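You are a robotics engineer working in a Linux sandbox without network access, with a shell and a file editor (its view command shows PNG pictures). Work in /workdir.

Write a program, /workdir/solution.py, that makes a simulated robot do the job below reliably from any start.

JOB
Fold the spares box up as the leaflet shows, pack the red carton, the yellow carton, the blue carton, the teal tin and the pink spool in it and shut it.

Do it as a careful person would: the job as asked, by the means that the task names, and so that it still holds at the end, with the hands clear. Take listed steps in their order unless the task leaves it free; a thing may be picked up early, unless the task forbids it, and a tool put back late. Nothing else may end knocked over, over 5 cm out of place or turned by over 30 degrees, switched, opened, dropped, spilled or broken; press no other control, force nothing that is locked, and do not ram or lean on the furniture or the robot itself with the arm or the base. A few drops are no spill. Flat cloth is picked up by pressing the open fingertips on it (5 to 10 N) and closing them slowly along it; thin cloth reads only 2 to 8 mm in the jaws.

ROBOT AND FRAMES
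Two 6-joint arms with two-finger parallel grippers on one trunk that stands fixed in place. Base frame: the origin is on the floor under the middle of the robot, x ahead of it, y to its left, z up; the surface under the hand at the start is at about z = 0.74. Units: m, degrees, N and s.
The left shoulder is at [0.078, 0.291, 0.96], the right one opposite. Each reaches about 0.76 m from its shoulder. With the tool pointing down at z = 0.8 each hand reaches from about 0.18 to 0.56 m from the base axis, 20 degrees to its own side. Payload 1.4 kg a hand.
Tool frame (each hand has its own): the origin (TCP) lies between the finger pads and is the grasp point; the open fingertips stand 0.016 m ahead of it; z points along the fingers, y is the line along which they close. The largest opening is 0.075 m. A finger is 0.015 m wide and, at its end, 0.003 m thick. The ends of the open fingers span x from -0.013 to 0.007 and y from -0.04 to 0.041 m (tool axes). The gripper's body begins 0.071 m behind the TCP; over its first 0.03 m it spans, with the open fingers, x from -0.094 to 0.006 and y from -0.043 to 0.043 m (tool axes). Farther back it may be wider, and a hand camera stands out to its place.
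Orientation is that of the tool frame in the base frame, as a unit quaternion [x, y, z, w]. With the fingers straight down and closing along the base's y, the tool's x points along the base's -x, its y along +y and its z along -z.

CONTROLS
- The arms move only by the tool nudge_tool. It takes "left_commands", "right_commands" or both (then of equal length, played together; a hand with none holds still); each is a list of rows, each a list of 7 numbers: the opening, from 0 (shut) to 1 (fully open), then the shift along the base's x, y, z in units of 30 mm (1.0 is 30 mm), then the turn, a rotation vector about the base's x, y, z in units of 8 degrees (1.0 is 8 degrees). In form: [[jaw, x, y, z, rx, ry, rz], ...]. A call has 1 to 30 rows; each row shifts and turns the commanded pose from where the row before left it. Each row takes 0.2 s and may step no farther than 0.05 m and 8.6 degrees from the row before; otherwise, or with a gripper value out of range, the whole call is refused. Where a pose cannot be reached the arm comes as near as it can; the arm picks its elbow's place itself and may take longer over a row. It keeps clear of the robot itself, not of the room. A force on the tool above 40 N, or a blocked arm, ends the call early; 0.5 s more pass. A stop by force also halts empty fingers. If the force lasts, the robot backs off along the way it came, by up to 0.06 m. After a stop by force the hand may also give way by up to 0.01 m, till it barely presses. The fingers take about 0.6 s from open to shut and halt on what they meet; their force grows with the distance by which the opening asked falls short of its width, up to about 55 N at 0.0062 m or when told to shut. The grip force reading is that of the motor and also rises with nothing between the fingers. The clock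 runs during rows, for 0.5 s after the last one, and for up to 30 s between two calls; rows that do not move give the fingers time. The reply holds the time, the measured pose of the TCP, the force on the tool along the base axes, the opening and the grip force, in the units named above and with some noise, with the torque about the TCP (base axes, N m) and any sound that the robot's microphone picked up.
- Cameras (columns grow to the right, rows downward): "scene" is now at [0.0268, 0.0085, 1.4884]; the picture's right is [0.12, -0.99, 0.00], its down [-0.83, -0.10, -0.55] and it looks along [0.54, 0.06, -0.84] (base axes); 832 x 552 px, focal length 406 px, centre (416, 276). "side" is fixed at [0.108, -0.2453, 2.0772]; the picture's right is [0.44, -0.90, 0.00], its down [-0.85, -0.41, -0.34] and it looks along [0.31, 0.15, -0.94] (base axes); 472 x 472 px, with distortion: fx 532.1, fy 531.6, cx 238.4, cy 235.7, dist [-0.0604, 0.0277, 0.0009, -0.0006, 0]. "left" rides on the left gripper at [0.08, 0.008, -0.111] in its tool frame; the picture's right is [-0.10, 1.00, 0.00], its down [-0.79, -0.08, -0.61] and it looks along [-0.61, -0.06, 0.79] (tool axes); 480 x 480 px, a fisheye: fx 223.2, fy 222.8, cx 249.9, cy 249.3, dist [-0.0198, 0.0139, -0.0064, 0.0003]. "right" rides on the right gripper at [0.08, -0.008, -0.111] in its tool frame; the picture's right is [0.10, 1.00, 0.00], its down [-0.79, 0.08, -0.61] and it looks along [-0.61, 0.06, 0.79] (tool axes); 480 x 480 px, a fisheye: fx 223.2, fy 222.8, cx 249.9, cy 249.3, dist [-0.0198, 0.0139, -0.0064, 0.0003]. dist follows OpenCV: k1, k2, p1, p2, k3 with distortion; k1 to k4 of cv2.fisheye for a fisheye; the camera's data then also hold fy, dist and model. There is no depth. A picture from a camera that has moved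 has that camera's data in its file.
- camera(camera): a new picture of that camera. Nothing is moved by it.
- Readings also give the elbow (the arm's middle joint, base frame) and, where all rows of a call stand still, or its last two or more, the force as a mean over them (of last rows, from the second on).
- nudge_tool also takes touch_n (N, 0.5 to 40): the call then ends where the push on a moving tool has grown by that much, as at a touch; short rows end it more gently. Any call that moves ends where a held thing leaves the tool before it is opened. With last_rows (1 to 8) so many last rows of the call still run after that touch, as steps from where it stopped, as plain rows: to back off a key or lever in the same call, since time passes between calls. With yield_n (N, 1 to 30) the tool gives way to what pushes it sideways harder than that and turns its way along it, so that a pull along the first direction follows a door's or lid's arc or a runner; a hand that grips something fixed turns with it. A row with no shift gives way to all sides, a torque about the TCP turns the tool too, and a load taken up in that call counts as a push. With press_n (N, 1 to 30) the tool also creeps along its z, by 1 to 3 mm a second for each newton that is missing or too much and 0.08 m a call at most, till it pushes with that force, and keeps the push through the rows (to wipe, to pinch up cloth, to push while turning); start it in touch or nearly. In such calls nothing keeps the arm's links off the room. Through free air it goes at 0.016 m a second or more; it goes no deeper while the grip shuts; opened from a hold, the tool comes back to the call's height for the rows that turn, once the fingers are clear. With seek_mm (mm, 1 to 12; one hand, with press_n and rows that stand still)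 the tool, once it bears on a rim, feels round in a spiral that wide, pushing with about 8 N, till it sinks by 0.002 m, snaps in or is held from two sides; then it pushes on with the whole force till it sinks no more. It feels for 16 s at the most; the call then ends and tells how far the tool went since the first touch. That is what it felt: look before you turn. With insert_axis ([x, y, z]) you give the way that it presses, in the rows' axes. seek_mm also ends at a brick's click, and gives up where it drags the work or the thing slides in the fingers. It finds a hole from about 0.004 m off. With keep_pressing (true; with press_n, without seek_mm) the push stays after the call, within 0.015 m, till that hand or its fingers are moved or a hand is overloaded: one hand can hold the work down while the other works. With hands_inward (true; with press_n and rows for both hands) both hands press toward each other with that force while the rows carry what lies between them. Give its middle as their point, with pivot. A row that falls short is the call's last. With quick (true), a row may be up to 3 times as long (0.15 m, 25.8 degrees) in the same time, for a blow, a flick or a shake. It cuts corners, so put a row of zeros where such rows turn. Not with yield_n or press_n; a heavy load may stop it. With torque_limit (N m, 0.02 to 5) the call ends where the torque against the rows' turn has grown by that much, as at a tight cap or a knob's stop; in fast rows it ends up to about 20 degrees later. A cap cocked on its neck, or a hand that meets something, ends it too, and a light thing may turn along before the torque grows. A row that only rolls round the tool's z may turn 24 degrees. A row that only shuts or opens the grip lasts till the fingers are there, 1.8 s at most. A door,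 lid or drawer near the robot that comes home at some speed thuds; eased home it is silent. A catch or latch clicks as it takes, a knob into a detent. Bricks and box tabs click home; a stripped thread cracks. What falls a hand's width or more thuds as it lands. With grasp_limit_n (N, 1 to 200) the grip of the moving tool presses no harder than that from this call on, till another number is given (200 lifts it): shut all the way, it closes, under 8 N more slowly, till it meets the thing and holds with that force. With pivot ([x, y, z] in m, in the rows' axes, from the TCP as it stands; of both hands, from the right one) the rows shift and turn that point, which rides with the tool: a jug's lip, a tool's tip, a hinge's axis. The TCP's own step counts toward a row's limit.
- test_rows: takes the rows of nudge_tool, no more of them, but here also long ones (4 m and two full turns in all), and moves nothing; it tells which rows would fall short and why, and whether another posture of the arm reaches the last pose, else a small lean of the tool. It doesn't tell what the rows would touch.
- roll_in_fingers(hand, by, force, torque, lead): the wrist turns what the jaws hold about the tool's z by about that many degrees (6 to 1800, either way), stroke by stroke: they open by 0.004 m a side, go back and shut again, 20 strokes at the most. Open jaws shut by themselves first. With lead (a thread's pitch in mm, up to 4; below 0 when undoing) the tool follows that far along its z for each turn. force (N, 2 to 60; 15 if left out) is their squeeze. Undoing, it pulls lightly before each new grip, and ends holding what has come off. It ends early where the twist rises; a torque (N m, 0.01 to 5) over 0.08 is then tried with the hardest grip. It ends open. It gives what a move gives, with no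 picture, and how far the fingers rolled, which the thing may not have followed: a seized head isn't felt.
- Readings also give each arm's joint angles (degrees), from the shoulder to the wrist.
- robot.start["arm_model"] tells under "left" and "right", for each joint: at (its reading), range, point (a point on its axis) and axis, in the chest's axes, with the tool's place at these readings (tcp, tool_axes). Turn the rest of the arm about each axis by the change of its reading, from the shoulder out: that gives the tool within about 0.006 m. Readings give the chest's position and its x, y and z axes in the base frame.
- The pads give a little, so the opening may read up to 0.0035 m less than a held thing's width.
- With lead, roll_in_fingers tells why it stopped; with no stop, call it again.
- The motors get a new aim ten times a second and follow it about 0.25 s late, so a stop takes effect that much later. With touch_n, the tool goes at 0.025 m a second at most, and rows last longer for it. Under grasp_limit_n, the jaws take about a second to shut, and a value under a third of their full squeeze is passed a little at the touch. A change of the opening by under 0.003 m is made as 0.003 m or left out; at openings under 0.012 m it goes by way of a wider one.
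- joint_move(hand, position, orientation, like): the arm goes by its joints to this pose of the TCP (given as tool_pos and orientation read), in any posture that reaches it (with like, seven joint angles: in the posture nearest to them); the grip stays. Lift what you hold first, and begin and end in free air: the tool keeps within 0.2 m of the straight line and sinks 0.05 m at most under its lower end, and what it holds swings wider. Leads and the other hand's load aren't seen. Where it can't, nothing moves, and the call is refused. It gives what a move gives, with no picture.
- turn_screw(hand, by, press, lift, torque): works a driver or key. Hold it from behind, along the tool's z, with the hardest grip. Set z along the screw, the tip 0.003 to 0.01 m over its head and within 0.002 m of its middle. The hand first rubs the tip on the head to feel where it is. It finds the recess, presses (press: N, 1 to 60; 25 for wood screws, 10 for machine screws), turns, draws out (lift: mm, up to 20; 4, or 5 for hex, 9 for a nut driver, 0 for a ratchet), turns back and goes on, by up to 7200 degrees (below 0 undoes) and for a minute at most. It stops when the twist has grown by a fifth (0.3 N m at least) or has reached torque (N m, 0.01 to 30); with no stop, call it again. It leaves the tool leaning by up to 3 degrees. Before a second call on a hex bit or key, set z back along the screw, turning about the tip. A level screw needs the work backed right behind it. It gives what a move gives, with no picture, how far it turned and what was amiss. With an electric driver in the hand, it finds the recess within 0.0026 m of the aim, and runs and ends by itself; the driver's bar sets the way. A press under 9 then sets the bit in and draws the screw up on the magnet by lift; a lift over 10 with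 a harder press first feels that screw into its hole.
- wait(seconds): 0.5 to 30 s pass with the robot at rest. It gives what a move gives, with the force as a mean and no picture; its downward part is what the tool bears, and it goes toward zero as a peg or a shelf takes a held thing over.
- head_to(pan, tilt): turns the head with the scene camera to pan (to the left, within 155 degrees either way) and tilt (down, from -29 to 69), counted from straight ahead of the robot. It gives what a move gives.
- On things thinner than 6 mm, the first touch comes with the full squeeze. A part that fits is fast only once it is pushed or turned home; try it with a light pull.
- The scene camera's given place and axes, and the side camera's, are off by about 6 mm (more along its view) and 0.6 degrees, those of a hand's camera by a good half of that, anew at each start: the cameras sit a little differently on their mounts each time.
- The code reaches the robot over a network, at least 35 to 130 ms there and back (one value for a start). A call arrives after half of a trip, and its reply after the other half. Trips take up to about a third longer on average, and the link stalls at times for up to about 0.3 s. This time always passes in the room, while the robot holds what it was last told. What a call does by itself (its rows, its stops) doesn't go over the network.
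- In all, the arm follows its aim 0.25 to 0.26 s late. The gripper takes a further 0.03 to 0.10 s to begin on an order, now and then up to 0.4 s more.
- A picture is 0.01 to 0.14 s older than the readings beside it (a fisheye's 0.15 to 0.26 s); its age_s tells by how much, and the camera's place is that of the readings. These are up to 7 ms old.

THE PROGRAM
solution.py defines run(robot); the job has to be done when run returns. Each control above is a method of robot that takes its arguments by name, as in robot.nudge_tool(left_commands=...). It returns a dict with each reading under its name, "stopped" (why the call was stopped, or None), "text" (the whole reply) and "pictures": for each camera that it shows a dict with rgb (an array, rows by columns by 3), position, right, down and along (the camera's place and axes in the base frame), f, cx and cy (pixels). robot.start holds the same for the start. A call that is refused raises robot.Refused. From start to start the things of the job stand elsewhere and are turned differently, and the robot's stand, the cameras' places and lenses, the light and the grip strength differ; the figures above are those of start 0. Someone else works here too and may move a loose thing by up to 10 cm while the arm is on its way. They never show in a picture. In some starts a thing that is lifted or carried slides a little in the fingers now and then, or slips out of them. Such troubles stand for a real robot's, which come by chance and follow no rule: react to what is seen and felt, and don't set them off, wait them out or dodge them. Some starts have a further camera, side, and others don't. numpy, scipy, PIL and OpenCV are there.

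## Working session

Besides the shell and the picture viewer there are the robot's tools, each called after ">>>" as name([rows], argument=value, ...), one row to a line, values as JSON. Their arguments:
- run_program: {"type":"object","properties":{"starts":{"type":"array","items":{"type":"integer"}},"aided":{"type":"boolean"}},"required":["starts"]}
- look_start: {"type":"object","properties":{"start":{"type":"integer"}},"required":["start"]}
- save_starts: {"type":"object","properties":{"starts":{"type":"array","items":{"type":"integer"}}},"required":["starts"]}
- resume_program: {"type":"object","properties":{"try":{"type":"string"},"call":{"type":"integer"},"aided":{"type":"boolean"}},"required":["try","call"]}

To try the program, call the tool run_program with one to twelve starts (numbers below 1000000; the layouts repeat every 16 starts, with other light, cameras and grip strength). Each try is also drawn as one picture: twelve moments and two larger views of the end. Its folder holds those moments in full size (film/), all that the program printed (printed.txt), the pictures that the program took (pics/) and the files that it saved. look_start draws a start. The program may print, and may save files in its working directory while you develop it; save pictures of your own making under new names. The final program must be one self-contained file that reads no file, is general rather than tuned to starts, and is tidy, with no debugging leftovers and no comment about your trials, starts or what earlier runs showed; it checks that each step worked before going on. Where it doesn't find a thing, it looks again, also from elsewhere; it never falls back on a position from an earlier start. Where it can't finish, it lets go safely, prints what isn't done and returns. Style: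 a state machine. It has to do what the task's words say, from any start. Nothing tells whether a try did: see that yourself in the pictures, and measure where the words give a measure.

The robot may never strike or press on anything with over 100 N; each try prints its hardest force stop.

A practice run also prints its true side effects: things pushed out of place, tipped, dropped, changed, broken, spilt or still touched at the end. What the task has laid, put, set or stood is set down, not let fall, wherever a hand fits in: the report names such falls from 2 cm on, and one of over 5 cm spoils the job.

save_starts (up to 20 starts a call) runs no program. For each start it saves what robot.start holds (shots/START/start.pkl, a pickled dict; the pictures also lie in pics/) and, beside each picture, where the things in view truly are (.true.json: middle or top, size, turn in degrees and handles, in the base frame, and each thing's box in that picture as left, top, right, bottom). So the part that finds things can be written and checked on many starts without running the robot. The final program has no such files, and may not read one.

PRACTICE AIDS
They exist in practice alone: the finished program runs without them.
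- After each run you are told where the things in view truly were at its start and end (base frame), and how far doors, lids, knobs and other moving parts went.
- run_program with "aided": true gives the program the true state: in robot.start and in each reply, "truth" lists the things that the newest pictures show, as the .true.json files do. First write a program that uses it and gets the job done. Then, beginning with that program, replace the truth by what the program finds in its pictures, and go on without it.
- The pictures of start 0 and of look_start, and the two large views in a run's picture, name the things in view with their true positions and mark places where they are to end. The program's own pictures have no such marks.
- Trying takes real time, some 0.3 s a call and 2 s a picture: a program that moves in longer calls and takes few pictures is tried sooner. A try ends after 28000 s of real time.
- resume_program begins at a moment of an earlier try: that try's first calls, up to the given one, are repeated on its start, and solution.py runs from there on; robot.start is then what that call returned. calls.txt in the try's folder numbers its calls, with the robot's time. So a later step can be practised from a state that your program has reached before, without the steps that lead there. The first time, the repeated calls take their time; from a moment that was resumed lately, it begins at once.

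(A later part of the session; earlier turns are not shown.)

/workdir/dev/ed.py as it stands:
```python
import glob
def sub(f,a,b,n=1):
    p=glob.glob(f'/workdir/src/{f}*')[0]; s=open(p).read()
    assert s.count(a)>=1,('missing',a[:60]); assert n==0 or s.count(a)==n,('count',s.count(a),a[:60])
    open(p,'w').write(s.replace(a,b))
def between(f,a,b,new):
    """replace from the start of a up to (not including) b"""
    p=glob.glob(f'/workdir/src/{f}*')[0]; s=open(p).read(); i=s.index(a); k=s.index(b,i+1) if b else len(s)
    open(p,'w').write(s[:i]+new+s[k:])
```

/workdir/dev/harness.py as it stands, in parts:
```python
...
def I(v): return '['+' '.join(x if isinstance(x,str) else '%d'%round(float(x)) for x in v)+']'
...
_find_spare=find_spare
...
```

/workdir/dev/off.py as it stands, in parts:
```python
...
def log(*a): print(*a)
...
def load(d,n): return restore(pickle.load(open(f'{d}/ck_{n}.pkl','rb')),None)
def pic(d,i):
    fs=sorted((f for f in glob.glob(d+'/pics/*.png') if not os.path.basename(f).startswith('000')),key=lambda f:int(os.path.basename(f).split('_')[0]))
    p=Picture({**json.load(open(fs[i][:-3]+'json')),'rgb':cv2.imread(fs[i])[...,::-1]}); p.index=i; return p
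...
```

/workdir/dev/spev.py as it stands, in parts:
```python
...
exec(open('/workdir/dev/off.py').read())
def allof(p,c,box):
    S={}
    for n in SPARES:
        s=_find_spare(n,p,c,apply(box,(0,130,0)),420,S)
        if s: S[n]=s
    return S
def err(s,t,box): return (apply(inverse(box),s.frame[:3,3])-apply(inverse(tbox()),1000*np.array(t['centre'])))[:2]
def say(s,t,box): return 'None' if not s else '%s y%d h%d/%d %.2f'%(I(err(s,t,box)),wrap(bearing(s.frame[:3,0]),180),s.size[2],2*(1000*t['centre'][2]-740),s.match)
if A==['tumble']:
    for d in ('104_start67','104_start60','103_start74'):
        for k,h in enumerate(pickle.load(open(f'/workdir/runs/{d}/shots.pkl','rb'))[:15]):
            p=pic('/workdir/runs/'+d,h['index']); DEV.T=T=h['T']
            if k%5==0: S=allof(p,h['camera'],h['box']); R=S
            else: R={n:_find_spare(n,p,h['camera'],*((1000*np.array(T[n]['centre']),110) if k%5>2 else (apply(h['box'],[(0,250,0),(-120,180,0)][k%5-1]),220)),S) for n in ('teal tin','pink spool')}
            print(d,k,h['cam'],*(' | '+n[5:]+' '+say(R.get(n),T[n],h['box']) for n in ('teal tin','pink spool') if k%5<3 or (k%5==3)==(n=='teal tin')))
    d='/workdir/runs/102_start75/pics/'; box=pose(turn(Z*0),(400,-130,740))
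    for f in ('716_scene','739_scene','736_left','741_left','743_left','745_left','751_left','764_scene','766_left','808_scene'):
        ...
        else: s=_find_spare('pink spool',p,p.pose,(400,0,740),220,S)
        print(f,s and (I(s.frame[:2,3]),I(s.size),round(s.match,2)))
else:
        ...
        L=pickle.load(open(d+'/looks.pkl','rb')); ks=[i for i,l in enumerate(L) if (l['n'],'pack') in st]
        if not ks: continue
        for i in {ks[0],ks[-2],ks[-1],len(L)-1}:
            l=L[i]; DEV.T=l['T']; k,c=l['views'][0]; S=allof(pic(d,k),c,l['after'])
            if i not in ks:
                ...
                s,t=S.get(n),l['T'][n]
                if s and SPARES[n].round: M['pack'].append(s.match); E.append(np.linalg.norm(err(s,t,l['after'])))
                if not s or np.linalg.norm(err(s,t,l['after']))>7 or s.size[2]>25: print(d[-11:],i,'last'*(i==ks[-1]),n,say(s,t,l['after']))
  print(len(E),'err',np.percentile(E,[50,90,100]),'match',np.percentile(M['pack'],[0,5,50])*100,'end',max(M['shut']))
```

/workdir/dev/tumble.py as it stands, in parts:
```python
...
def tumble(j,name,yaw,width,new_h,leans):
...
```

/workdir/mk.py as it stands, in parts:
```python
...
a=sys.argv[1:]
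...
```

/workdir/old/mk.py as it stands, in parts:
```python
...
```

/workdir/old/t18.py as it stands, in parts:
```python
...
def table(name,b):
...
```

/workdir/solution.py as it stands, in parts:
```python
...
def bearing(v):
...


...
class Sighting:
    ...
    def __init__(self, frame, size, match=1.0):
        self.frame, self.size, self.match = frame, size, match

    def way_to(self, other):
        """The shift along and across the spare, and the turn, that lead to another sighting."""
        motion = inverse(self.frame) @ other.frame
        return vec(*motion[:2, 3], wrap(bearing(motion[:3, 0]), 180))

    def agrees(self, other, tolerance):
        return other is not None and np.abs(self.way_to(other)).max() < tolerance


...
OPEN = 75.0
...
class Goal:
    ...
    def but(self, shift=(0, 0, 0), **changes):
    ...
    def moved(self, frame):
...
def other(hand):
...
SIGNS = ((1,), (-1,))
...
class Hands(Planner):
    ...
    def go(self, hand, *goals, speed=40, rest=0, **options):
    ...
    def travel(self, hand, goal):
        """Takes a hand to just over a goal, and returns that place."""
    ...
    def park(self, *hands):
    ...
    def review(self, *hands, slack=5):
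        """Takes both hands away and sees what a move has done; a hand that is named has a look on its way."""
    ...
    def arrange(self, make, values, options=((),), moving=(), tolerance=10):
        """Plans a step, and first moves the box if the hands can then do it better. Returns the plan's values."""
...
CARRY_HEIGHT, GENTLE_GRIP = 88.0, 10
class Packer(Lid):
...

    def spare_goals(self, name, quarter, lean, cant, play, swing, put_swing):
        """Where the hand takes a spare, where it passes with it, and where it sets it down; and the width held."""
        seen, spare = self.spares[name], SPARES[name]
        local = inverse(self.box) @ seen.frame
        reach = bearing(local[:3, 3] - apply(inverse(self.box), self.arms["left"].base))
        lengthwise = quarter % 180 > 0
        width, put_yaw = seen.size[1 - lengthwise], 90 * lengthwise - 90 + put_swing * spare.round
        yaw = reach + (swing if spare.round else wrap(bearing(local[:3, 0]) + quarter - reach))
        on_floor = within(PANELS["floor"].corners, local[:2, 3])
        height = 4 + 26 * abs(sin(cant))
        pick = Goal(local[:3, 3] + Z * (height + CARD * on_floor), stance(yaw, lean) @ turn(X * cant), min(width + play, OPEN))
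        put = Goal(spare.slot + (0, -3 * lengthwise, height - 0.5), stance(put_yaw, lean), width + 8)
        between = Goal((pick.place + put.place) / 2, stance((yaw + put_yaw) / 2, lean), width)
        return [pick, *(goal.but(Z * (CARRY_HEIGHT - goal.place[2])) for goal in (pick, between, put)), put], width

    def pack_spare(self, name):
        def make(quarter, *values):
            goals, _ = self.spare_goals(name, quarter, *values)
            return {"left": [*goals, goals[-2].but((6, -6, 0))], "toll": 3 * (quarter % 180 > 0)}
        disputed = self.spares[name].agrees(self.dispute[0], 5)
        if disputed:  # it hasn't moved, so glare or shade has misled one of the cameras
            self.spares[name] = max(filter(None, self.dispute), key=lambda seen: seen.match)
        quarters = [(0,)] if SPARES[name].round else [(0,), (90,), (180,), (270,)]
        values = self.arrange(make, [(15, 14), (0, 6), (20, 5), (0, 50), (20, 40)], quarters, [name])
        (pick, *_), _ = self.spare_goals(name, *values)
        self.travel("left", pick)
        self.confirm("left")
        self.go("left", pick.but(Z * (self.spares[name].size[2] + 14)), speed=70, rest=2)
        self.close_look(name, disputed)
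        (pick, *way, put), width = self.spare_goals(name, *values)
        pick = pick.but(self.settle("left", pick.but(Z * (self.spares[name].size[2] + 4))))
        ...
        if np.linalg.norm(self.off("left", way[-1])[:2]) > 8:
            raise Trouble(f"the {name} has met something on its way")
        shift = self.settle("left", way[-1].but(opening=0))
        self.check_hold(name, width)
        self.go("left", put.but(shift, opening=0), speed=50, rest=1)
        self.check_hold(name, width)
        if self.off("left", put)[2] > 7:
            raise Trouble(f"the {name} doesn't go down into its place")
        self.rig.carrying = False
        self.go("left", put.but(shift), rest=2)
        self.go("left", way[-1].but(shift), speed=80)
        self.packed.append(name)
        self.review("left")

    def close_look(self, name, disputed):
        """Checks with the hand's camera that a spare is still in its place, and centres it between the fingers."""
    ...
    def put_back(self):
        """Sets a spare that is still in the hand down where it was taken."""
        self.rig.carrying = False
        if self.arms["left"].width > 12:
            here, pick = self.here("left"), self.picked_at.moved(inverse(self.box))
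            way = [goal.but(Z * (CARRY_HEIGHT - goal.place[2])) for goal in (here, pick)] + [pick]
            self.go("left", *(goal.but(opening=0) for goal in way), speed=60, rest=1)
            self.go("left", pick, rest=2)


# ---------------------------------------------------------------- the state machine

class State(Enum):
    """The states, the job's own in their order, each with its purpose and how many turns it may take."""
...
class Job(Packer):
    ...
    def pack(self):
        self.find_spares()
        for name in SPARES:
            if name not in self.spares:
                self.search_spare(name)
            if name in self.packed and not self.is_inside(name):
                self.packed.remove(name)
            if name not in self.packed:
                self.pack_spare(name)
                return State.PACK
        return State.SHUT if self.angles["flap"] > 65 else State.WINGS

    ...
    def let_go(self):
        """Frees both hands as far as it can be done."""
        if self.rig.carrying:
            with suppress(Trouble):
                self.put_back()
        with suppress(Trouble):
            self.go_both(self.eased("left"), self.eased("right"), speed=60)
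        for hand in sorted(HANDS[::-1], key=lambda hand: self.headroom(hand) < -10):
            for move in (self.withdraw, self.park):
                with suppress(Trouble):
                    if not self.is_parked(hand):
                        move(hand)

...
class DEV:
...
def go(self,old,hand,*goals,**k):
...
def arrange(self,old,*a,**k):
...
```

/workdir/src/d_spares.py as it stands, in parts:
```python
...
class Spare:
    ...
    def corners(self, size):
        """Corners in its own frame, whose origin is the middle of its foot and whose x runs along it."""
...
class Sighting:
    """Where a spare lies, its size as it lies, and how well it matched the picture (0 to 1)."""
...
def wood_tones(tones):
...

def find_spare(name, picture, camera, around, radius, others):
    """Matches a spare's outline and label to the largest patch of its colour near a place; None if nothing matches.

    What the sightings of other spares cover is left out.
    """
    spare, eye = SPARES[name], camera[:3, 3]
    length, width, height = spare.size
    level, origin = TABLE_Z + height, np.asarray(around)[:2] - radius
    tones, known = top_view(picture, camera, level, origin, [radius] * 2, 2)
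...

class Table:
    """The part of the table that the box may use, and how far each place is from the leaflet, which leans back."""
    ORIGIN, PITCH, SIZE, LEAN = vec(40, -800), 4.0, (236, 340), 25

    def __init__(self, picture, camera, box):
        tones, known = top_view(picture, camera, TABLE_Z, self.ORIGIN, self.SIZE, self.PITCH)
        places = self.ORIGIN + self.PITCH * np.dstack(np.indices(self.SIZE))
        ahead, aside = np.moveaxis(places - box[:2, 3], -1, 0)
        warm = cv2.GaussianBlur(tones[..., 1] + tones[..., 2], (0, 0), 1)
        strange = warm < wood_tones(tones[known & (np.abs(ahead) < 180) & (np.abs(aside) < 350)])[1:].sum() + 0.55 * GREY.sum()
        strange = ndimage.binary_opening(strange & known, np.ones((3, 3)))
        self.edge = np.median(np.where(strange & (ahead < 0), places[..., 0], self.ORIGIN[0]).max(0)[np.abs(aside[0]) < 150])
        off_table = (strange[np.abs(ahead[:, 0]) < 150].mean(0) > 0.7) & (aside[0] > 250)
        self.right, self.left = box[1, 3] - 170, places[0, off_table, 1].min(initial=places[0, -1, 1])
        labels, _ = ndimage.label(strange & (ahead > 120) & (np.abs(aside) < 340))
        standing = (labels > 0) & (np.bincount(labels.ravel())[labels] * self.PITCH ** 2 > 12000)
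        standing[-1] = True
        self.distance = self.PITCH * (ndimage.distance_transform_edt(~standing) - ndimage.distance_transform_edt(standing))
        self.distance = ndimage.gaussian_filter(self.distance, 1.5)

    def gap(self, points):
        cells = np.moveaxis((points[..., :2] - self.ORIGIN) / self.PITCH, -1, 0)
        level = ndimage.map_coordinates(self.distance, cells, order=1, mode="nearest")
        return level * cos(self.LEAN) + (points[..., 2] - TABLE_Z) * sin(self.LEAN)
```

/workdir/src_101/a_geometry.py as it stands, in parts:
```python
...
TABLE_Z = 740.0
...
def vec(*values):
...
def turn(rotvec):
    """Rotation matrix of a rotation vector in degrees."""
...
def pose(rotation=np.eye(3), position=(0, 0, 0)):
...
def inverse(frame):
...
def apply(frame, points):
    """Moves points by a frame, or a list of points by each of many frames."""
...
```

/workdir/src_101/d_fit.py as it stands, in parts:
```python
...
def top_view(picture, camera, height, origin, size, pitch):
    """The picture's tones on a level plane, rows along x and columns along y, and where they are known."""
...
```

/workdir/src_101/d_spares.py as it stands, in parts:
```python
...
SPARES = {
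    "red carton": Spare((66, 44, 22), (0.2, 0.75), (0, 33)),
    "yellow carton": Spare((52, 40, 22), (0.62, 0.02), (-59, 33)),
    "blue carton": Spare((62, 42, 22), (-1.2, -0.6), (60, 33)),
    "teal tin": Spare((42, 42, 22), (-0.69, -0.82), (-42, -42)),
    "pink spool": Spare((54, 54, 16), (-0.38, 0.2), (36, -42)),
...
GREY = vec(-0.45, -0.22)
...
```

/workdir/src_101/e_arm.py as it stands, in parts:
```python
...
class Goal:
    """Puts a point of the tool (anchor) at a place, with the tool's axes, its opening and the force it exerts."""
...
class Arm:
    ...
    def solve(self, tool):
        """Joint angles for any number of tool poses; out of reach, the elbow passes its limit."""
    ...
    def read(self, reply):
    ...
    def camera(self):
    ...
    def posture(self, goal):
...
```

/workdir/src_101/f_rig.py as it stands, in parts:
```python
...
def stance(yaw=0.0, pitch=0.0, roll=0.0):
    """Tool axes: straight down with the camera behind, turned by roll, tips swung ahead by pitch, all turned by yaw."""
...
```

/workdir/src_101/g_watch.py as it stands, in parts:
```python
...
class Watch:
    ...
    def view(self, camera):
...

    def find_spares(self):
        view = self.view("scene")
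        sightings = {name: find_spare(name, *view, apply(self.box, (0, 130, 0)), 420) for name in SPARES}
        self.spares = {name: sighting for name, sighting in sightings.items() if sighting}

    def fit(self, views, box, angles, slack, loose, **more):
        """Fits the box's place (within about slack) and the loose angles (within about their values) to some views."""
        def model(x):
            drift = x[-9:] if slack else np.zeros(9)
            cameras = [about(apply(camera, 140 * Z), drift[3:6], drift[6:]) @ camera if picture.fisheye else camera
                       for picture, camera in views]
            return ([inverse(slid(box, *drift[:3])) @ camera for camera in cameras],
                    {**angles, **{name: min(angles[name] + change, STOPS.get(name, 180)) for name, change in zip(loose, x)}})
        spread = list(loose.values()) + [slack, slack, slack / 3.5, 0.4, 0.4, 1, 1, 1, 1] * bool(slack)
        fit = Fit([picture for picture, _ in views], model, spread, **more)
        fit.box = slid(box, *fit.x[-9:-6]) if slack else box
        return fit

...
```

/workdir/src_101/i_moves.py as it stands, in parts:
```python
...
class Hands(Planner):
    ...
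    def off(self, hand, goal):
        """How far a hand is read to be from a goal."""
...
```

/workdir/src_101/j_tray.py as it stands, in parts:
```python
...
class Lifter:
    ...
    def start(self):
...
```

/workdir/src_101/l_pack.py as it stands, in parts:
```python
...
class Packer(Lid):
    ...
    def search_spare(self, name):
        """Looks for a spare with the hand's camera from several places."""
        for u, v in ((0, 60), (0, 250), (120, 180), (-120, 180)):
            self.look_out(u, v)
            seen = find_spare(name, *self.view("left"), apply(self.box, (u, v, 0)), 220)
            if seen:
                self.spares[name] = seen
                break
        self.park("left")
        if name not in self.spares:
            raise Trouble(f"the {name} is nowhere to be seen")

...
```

```bash
cd /workdir && cat > /tmp/e.py <<'E'
exec(open('dev/ed.py').read())
between('d_','def find_spare(','class Table:','''def find_spare(name, picture, camera, around, radius, table, others):
    """Matches a spare's outline and label to the largest patch of its colour near a place; None if nothing matches."""
    spare, eye = SPARES[name], camera[:3, 3]
    length, width, height = spare.size
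    level, origin = TABLE_Z + height, np.asarray(around)[:2] - radius
    tones, known = top_view(picture, camera, level, origin, [radius] * 2, 2)
    if known.mean() < 0.2:
        return None
    wood = wood_tones(tones[known])
    hues = wood[1:] + [spare.hue, 0 * GREY, GREY, *(each.hue for each in SPARES.values())]

    def cover(points, corner, count=151, pitch=1):
        rays = points - eye
        outline = ((eye + rays * (level - eye[2]) / np.minimum(rays[:, 2:], -1))[:, :2] - corner) / pitch
        return cv2.fillConvexPoly(np.zeros((count, count), np.float32), cv2.convexHull(np.int32(16 * outline[:, ::-1])), 1, shift=4)

    def kinds(view, corner, pitch):
        """0 for the spare's colour, 1 for wood, 2 for white that may be its own, 3 for all else."""
        kind = np.minimum(np.linalg.norm(view[..., None, 1:] - hues, axis=-1).argmin(-1), 3)
        if spare.pale:
            for each in set(others) - {name}:
                points = apply(others[each].frame, SPARES[each].corners(others[each].size + (4, 4, 0)))
                kind[cover(points, corner, len(kind), pitch) > 0] = 3
            patches = ndimage.label((kind == 2) & (view[..., 0] > wood[0]))[0]
            kind[(kind == 2) & (np.bincount(patches.ravel())[patches] * pitch ** 2 > 1.3 * length * width)] = 3
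        return kind
    places, kind = origin + 2 * np.dstack(np.indices(known.shape)), kinds(tones, origin, 2)
    own, white = (ndimage.gaussian_filter(1.0 * (known & table.holds(places) & (kind == k)), 9, mode="constant") for k in (0, 2))
    density = own + spare.pale * np.minimum(white / 2, 8 * own)
    if density.max() < 0.12:
        return None
    centre = places[np.unravel_index(density.argmax(), density.shape)]
    kind = kinds(top_view(picture, camera, level, centre - 100, (201, 201), 1)[0], centre - 100, 1)
    body, label = (np.float32(worth)[kind] for worth in ((1, -0.4, 0.7 * spare.pale, 0), (0.3, -0.3, 0.8, 0.4)))
    found = []
    for size in [spare.size, vec(length, height, width)] + [vec(width, height, length)] * (not spare.round):
        for yaw in [0] if size[0] == size[1] else range(0, 180, 3):
            frame, lying = pose(turn(Z * yaw), (*centre, TABLE_Z)), size[2] == height
            whole = cover(apply(frame, spare.corners(size)), centre - 75)
            band = cover(apply(frame, spare.corners(size * (1, 0.4, 1))[1::2]), centre - 75) * np.float32(lying and not spare.round)
            score = cv2.matchTemplate(body, whole - band, cv2.TM_CCORR) + cv2.matchTemplate(label, band, cv2.TM_CCORR)
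            frame[:2, 3] += np.array(np.unravel_index(cv2.GaussianBlur(score, (0, 0), 1.5).argmax(), score.shape)) - 25
            found.append((score.max() * (1 if lying else 0.85), Sighting(frame, size, score.max() / whole.sum())))
    best = max(found, key=lambda pair: pair[0])[1]
    best.density = density.max()
    return best if best.match > 0.2 else None


''')
sub('d_','''    def gap(self, points):''','''    def holds(self, places):
        return (places[..., 0] > self.edge) & (places[..., 1] < self.left)

    def gap(self, points):''')
between('g_','    def find_spares(self):','    def fit(self','''    def sight(self, name, view, around, radius):
        return find_spare(name, *view, around, radius, self.table, self.spares)

    def find_spares(self):
        view, self.spares = self.view("scene"), {}
        for name in SPARES:
            seen = self.sight(name, view, apply(self.box, (0, 130, 0)), 420)
            if seen:
                self.spares[name] = seen

''')
sub('l_','find_spare(name, *self.view("left"), ','self.sight(name, self.view("left"), ',2)
s=open('dev/spev.py').read()
s=s.replace("420,S)","420,TAB,S)").replace("220)),S)","220)),TAB,S)").replace("220,S)","220,TAB,S)")
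s=s.replace("def allof","def tab(d): return load(d,max(int(p.split('_')[-1][:-4]) for p in glob.glob(d+'/ck_*'))).table\ndef allof")
s=s.replace("        for k,h in enumerate(pickle","        TAB=tab('/workdir/runs/'+d); print(TAB.edge,TAB.left)\n        for k,h in enumerate(pickle")
s=s.replace("    d='/workdir/runs/102_start75/pics/';","    TAB=tab('/workdir/runs/101_start59'); d='/workdir/runs/102_start75/pics/';")
s=s.replace("        if not ks: continue\n","        if not ks: continue\n        TAB=tab(d); M.setdefault('margin',[]).append(min(min(TAB.left-1000*L[0]['T'][n]['centre'][1],1000*L[0]['T'][n]['centre'][0]-TAB.edge) for n in SPARES))\n")
s=s.replace("h%d/%d %.2f'","h%d/%d %.2f d%.2f'").replace("-740),s.match)","-740),s.match,getattr(s,'density',0))").replace("round(s.match,2)))","'%.2f %.2f'%(s.match,getattr(s,'density',0))))")
s=s.replace("                if s and SPARES[n].round:","                if s: M.setdefault(n,[]).append(getattr(s,'density',0))\n                if s and SPARES[n].round:").replace("'end',max(M['shut']))","'end',max(M['shut']),{n:'%.2f'%min(M[n]) for n in [*SPARES,'margin']})")
open('dev/spev.py','w').write(s)
E
python3 /tmp/e.py; python3 dev/spev.py tumble | grep -v "start.. [0-4] \|None.*None"; python3 dev/spev.py 101 97 > /tmp/o1 & python3 dev/spev.py 99 94 > /tmp/o2; wait; cat /tmp/o1 /tmp/o2 | cut -c1-250 | head -40; grep -h "spare .* hand" runs/{094,097,099,101}_*/log.txt | awk '{for(i=1;i<=NF;i++) if($i ~ /^h[0-9]/) print $4,$i, ($(i-1)>0.45)}' | sort | uniq -c
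```

```text
104_start67 5 scene  | tin [0 5] y0 h22/42 0.55  | spool [-4 1] y-12 h54/52 0.68
104_start67 6 left  | tin None  | spool [-4 -2] y-15 h54/52 0.78
104_start67 7 left  | tin None  | spool [-6 -1] y-9 h54/52 0.56
104_start67 8 left  | tin [-5 -2] y-21 h42/42 0.74
104_start67 9 left  | spool [-7 0] y-18 h54/52 0.77
104_start67 10 scene  | tin [-4 -1] y0 h22/42 0.71  | spool [4 0] y0 h16/52 0.47
104_start67 11 left  | tin None  | spool [4 -2] y0 h16/52 0.41
104_start67 12 left  | tin None  | spool [3 -2] y0 h16/52 0.47
104_start67 13 left  | tin [-5 -1] y0 h22/42 0.71
104_start67 14 left  | spool [3 -3] y0 h16/52 0.49
104_start60 5 scene  | tin [7 4] y0 h22/42 0.40  | spool [4 2] y0 h16/16 0.61
104_start60 8 left  | tin [1 4] y-27 h42/42 0.74
104_start60 9 left  | spool [0 4] y0 h16/16 0.57
104_start60 10 scene  | tin [1 1] y0 h22/22 0.71  | spool None
104_start60 12 left  | tin [1 1] y0 h22/22 0.45  | spool None
104_start60 13 left  | tin [-1 3] y0 h22/22 0.75
104_start60 14 scene  | spool None
103_start74 5 scene  | tin [0 0] y69 h42/42 0.59  | spool [-2 1] y0 h16/16 0.64
103_start74 6 left  | tin None  | spool [-2 -1] y0 h16/16 0.22
103_start74 7 left  | tin None  | spool [-2 -1] y0 h16/16 0.33
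103_start74 8 left  | tin [7 1] y0 h22/42 0.74
103_start74 9 left  | spool [-3 1] y0 h16/16 0.67
103_start74 10 scene  | tin [-1 -1] y75 h42/42 0.57  | spool [-1 0] y0 h16/16 0.63
103_start74 13 left  | tin [7 1] y0 h22/42 0.75
103_start74 14 left  | spool [-3 1] y0 h16/16 0.66
716_scene ('[477 170]', '[54 54 16]', np.float32(0.65))
739_scene ('[333 39]', '[54 54 16]', np.float32(0.42))
736_left ('[397 70]', '[54 54 16]', np.float32(0.54))
741_left None
743_left ('[331 47]', '[54 54 16]', np.float32(0.52))
745_left ('[331 45]', '[54 54 16]', np.float32(0.47))
751_left None
764_scene ('[333 39]', '[54 54 16]', np.float32(0.42))
766_left None
808_scene ('[333 39]', '[54 54 16]', np.float32(0.43))
101_start48 end {'red carton': ('[-42 -426]', 0.27), 'blue carton': ('[-42 -426]', 0.27)}
101_start49 end {'red carton': ('[-112 -435]', 0.27), 'blue carton': ('[-112 -435]', 0.26)}
101_start51 end {'blue carton': ('[-85 -402]', 0.27)}
101_start53 end {'red carton': ('[-134 -430]', 0.27), 'blue carton': ('[-134 -430]', 0.26), 'pink spool': ('[722 425]', 0.41)}
101_start54 end {'red carton': ('[-109 -422]', 0.28), 'blue carton': ('[-109 -422]', 0.27)}
101_start55 end {'blue carton': ('[-34 -416]', 0.27)}
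101_start58 end {'red carton': ('[-117 -436]', 0.28), 'blue carton': ('[-117 -436]', 0.26), 'pink spool': ('[-36 -28]', 0.34)}
101_start59 end {'red carton': ('[-100 -425]', 0.27), 'blue carton': ('[-100 -425]', 0.26)}
101_start60 end {'red carton': ('[-89 -463]', 0.27), 'blue carton': ('[-89 -463]', 0.26), 'pink spool': ('[257 158]', 0.39)}
101_start61 end {'blue carton': ('[-107 -444]', 0.26), 'pink spool': ('[217 218]', 0.39)}
101_start62 end {'blue carton': ('[-71 -409]', 0.27)}
101_start63 end {'blue carton': ('[48 -381]', 0.27)}
097_start16 end {'red carton': ('[14 -370]', 0.27), 'blue carton': ('[22 -367]', 0.27)}
097_start17 end {'red carton': ('[411 -158]', 0.63), 'yellow carton': ('[342 -147]', 0.46), 'blue carton': ('[465 -158]', 0.57), 'teal tin': ('[356 -228]', 0.52), 'pink spool': ('[440 -232]', 0.74)}
097_start18 end {'red carton': ('[-107 -382]', 0.28), 'blue carton': ('[-107 -382]', 0.27), 'pink spool': ('[713 468]', 0.31)}
097_start19 end {'red carton': ('[350 -170]', 0.48), 'yellow carton': ('[296 -200]', 0.55), 'blue carton': ('[401 -106]', 0.28), 'teal tin': ('[351 -257]', 0.57), 'pink spool': ('[422 -218]', 0.51)}
097_start29 end {'blue carton': ('[-74 -396]', 0.27)}
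097_start31 end {'red carton': ('[-11 -399]', 0.27), 'blue carton': ('[-11 -399]', 0.27)}
097_start32 end {'red carton': ('[-7 -396]', 0.27), 'blue carton': ('[-7 -396]', 0.27)}
097_start34 end {'red carton': ('[-5 -360]', 0.28), 'blue carton': ('[-5 -378]', 0.28), 'pink spool': ('[729 488]', 0.53)}
097_start35 end {'red carton': ('[-81 -388]', 0.28), 'blue carton': ('[-81 -388]', 0.27), 'pink spool': ('[797 -58]', 0.24)}
097_start43 end {'red carton': ('[-78 -403]', 0.28), 'blue carton': ('[-78 -403]', 0.27)}
097_start47 end {'red carton': ('[440 -81]', 0.58), 'yellow carton': ('[386 -63]', 0.33), 'blue carton': ('[499 -106]', 0.64), 'teal tin': ('[376 -132]', 0.39), 'pink spool': ('[437 -155]', 0.52)}
138 err [2.2 3.7 4.6] match [46.2 49.7 60.3] end 0.74011254
099_start17 end {'red carton': ('[-87 -424]', 0.28), 'blue carton': ('[-87 -424]', 0.26)}
099_start18 end {'red carton': ('[-30 -444]', 0.27), 'blue carton': ('[-30 -444]', 0.26)}
099_start19 end {'blue carton': ('[-110 -434]', 0.26), 'pink spool': ('[768 -204]', 0.32)}
099_start23 end {'blue carton': ('[-30 -405]', 0.27), 'pink spool': ('[512 467]', 0.28)}
099_start28 end {'red carton': ('[-17 -469]', 0.27), 'blue carton': ('[-17 -469]', 0.26), 'pink spool': ('[255 -205]', 0.53)}
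099_start33 end {'red carton': ('[-76 -419]', 0.27), 'yellow carton': ('[-76 -419]', 0.26), 'blue carton': ('[-76 -419]', 0.26)}
099_start37 end {'red carton': ('[-63 -376]', 0.29), 'blue carton': ('[-63 -376]', 0.27), 'pink spool': ('[200 -288]', 0.28)}
099_start40 end {'red carton': ('[14 -394]', 0.27), 'blue carton': ('[14 -426]', 0.27)}
099_start41 end {'red carton': ('[6 -410]', 0.28), 'blue carton': ('[6 -410]', 0.27), 'pink spool': ('[209 -243]', 0.45)}
099_start42 end {'blue carton': ('[-110 -439]', 0.26), 'pink spool': ('[-33 -22]', 0.28)}
099_start47 end {'blue carton': ('[-93 -432]', 0.26), 'pink spool': ('[-37 -22]', 0.3)}
099_start52 end {'red carton': ('[-86 -401]', 0.28), 'blue carton': ('[-86 -401]', 0.27)}
094_start12 end {'red carton': ('[-45 -440]', 0.27), 'blue carton': ('[-45 -440]', 0.26)}
094_start14 end {'red carton': ('[-74 -394]', 0.28), 'blue carton': ('[-74 -394]', 0.27), 'pink spool': ('[-39 -17]', 0.3)}
094_start21 end {'blue carton': ('[-10 -433]', 0.27), 'pink spool': ('[864 -295]', 0.24)}
094_start24 end {'red carton': ('[-16 -379]', 0.28), 'blue carton': ('[-16 -379]', 0.27)}
      1 blue h22 0
     45 blue h22 1
     45 pink h16 1
     35 red h22 0
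     28 red h22 1
      2 teal h22 0
     47 teal h22 1
      6 yellow h22 0
     44 yellow h22 1Traceback (most recent call last):
  File "/tmp/e.py", line 2, in <module>
    between('d_','def find_spare(','class Table:','''def find_spare(name, picture, camera, around, radius, table, others):
    ~~~~~~~^^^^^^^^^^^^^^^^^^^^^^^^^^^^^^^^^^^^^^^^^^^^^^^^^^^^^^^^^^^^^^^^^^^^^^^^^^^^^^^^^^^^^^^^^^^^^^^^^^^^^^^^^^^^^^^
        """Matches a spare's outline and label to the largest patch of its colour near a place; None if nothing matches."""
        ^^^^^^^^^^^^^^^^^^^^^^^^^^^^^^^^^^^^^^^^^^^^^^^^^^^^^^^^^^^^^^^^^^^^^^^^^^^^^^^^^^^^^^^^^^^^^^^^^^^^^^^^^^^^^^^^^^^
    ...<45 lines>...
    
    
    ''')
    ^^^^
  File "<string>", line 8, in between
ValueError: substring not found
```

```bash
cd /workdir && sed -i "s/('d_',/('d_s',/" /tmp/e.py && python3 /tmp/e.py && cat > dev/sphand.py <<'E'
import sys; A=sys.argv[1:]
exec(open('/workdir/dev/off.py').read())
R={}
for run in A:
  for d in sorted(glob.glob(f'/workdir/runs/{int(run):03d}_*')):
    txt=open(d+'/log.txt').read()
    for m in re.finditer(r'spare (\d+) hand (\w+ \w+) \[(-?\d+) (-?\d+)\] ([\d.]+)',txt):
        j=load(d,int(re.findall(r'^@ (\d+) pack',txt[:m.start()],re.M)[-1])); p=pic(d,int(m[1])); a=j.arms['left']; a.joints=a.posture(Goal((400,100,800),stance(0,15))); a.joints=a.solve(p.pose@inverse(a.nominal_mount))
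        s=_find_spare(m[2],p,a.camera,apply(j.box,(int(m[3]),int(m[4]),0)),110,j.table,{n:s for n,s in j.spares.items() if n not in j.packed})
        R.setdefault(m[2],[]).append((float(m[5]),s.match if s else 0,getattr(s,'density',0)))
for n,r in R.items(): print(n,len(r),*(I(100*np.percentile(c,[0,5,20,50])) for c in np.array(r).T))
E
python3 dev/sphand.py 101 99 > /tmp/o3 & python3 dev/spev.py tumble | grep -v "start.. [0-4] \|None.*None" | grep "scene\|_left" | cut -c1-110; wait; cat /tmp/o3
```

```text
104_start67 5 scene  | tin [0 5] y0 h22/42 0.55 d0.44  | spool [-4 1] y-12 h54/52 0.68 d0.41
104_start67 10 scene  | tin [-4 -1] y0 h22/42 0.71 d0.50  | spool [4 0] y0 h16/52 0.47 d0.29
104_start60 5 scene  | tin [7 4] y0 h22/42 0.40 d0.34  | spool [4 2] y0 h16/16 0.61 d0.34
104_start60 10 scene  | tin [1 1] y0 h22/22 0.71 d0.48  | spool None
104_start60 14 scene  | spool None
103_start74 5 scene  | tin [0 0] y69 h42/42 0.59 d0.33  | spool [-2 1] y0 h16/16 0.64 d0.47
103_start74 10 scene  | tin [-1 -1] y75 h42/42 0.57 d0.33  | spool [-1 0] y0 h16/16 0.63 d0.46
716_scene ('[477 170]', '[54 54 16]', '0.65 0.49')
739_scene ('[333 39]', '[54 54 16]', '0.42 0.26')
736_left ('[397 70]', '[54 54 16]', '0.54 0.42')
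741_left None
743_left ('[331 47]', '[54 54 16]', '0.52 0.30')
745_left ('[331 45]', '[54 54 16]', '0.47 0.21')
751_left None
764_scene ('[333 39]', '[54 54 16]', '0.42 0.26')
766_left None
808_scene ('[333 39]', '[54 54 16]', '0.43 0.26')
red carton 34 [27 28 30 48] [0 0 0 38] [0 0 0 24]
yellow carton 27 [31 42 50 53] [31 41 50 53] [22 26 28 30]
blue carton 25 [40 60 66 73] [0 0 0 61] [0 0 0 16]
teal tin 25 [30 52 59 65] [34 52 59 64] [14 31 37 40]
pink spool 24 [56 57 61 63] [65 66 68 71] [45 46 46 47]
```

```bash
cd /workdir && sed -i 's/density.max() < 0.12/density.max() < 0.0/' src/d_spares.py && cat >> dev/sphand.py <<'E'
for n in ('red carton','blue carton'): print(n,' '.join(I(100*np.array(r)) for r in R[n]))
E
python3 dev/sphand.py 101 99 | tail -2
```

```text
red carton [50 57 18] [59 0 0] [27 29 30] [30 28 29] [59 58 24] [56 55 19] [53 55 32] [48 0 0] [28 28 10] [28 27 21] [41 23 0] [60 0 0] [40 42 35] [41 43 35] [45 45 35] [45 46 35] [60 62 33] [61 59 42] [61 0 0] [30 29 2] [29 28 23] [48 49 27] [37 37 10] [33 32 25] [57 56 40] [65 67 35] [55 55 33] [34 34 23] [54 58 31] [63 0 0] [60 58 33] [29 29 24] [30 30 24] [65 66 36]
blue carton [78 78 47] [74 67 6] [68 65 6] [74 65 17] [69 66 8] [71 65 18] [40 38 5] [62 63 26] [71 69 29] [59 61 42] [73 62 16] [73 70 7] [78 78 51] [75 0 0] [78 78 47] [64 58 15] [77 76 48] [62 63 43] [73 65 6] [67 55 15] [79 79 50] [78 78 48] [78 66 2] [67 64 10] [73 0 0]
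```

```bash
cd /workdir && sed -i 's/apply(j.box,(int(m\[3\]),int(m\[4\]),0))/j.spares[m[2]].frame[:3,3]/' dev/sphand.py && python3 dev/sphand.py 101 99 | cut -c1-420
```

```text
red carton 34 [27 28 30 48] [28 28 30 48] [20 22 25 31]
yellow carton 27 [31 42 50 53] [31 41 49 53] [21 24 28 30]
blue carton 25 [40 60 66 73] [40 60 66 73] [16 26 28 32]
teal tin 25 [30 52 59 65] [31 52 59 64] [28 34 37 40]
pink spool 24 [56 57 61 63] [65 66 68 71] [45 46 46 48]
red carton [50 51 31] [59 59 33] [27 29 31] [30 30 30] [59 59 32] [56 55 30] [53 53 32] [48 48 30] [28 28 20] [28 28 20] [41 41 25] [60 59 34] [40 42 35] [41 41 36] [45 46 35] [45 45 35] [60 60 34] [61 62 43] [61 60 31] [30 30 25] [29 29 24] [48 47 26] [37 37 25] [33 33 25] [57 55 40] [65 67 35] [55 52 32] [34 34 23] [54 54 30] [63 63 34] [60 61 33] [29 29 23] [30 30 24] [65 65 36]
blue carton [78 78 48] [74 74 30] [68 68 28] [74 73 35] [69 69 27] [71 70 30] [40 40 16] [62 67 29] [71 71 33] [59 60 42] [73 73 35] [73 72 30] [78 78 51] [75 74 32] [78 78 48] [64 64 25] [77 77 47] [62 62 43] [73 73 29] [67 65 27] [79 79 50] [78 78 48] [78 77 42] [67 67 29] [73 73 30]
```

```bash
cd /workdir && cat > /tmp/e.py <<'E'
exec(open('dev/ed.py').read())
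sub('d_s','density.max() < 0.0','density.max() < 0.1')
sub('d_s','    best.density = density.max()\n','')
sub('d_s','''        self.frame, self.size, self.match = frame, size, match
        self.round = size[0] == size[1]
''','''        self.frame, self.size, self.match = frame, size, match

    def stands(self):
        """Whether the spare is up on its end or its rim."""
        return self.size[2] >= self.size[0]
''')
sub('d_s','return other is not None and np.abs','return other is not None and other.size[2] == self.size[2] and np.abs')
sub('l_','''    def spare_goals(self, name,''','''    def heading(self, name):
        """The direction, in the box frame, in which the left arm reaches for a spare."""
        return bearing((self.spares[name].frame[:3, 3] - self.arms["left"].base) @ self.box[:3, :3])

    def tend(self, name):
        """Makes the next attempt at a spare that isn't packed yet."""
        disputed = self.spares[name].agrees(self.dispute[0], 5)
        if disputed:  # it hasn't moved, so glare or shade has misled one of the cameras
            self.spares[name] = max(filter(None, self.dispute), key=lambda seen: seen.match)
        if self.spares[name].stands():
            self.lay_down(name, disputed)
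        else:
            self.pack_spare(name, disputed)

    def lay_down(self, name, disputed):
        """Tips a standing spare on to its face, toward a free part of the table."""
        def make(sign, swing, lean):
            seen, axes = self.spares[name], stance(self.heading(name) + swing, lean)
            places = apply(seen.frame, [(0, sign * y, seen.size[2] - 9) for y in (-36, 18, 70)])
            return {"left": [Goal(place, axes) for place in apply(inverse(self.box), places)], "toll": 9 * ~self.table.holds(places[-1])}
        values = self.arrange(make, [(0, 40), (15, 14)], SIGNS, [name])
        start, end, _ = make(*values)["left"]
        self.travel("left", start.but(Z * 30, opening=OPEN))
        self.close_look(name, disputed)
        self.go("left", start.but(Z * 30), start, end, speed=35, rest=2)
        self.review("left")

    def spare_goals(self, name,''')
sub('l_','''        local = inverse(self.box) @ seen.frame
        reach = bearing(local[:3, 3] - apply(inverse(self.box), self.arms["left"].base))
''','''        local, reach = inverse(self.box) @ seen.frame, self.heading(name)
''')
between('l_','    def pack_spare(self, name):','        quarters =','''    def pack_spare(self, name, disputed):
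        def make(quarter, *values):
            goals, _ = self.spare_goals(name, quarter, *values)
            return {"left": [*goals, goals[-2].but((6, -6, 0))], "toll": 3 * (quarter % 180 > 0)}
''')
sub('m_','self.pack_spare(name)','self.tend(name)')
sub('l_','''        self.rig.carrying = False
        if self.arms["left"].width > 12:
            here, pick = self.here("left"), self.picked_at.moved(inverse(self.box))
            way = [goal.but(Z * (CARRY_HEIGHT - goal.place[2])) for goal in (here, pick)] + [pick]
            self.go("left", *(goal.but(opening=0) for goal in way), speed=60, rest=1)
            self.go("left", pick, rest=2)
''','''        here, pick = self.here("left"), self.picked_at.moved(inverse(self.box))
        self.go("left", here.but(opening=0), rest=6)  # empty jaws take this long to meet
        if self.arms["left"].width > 12:
            way = [goal.but(Z * (CARRY_HEIGHT - goal.place[2])) for goal in (here, pick)] + [pick]
            self.go("left", *(goal.but(opening=0) for goal in way), speed=60, rest=1)
            self.go("left", pick, rest=2)
''')
sub('m_','''                self.put_back()
''','''                self.put_back()
            self.rig.carrying = False
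''')
E
python3 /tmp/e.py; cat >> dev/tumble.py <<'E'
def packtest(j):
    for n,w in (('teal tin',42),('pink spool',54)):
        if n=='teal tin' or DEV.T[n]['centre'][0]<0.5: tumble(j,n,None,w,w,86); j.park('left')
    j.view('scene'); log('# T',{n:(DEV.T[n]['centre'],DEV.T[n]['yaw'],DEV.T[n]['tilt']) for n in SPARES})
    return State.PACK
E
./mk.py stop=wings; cat dev/tumble.py >> solution.py; echo "Job.sides=packtest" >> solution.py; python3 -c "compile(open('solution.py').read(),'s','exec')"
```

```text
(no output)
```

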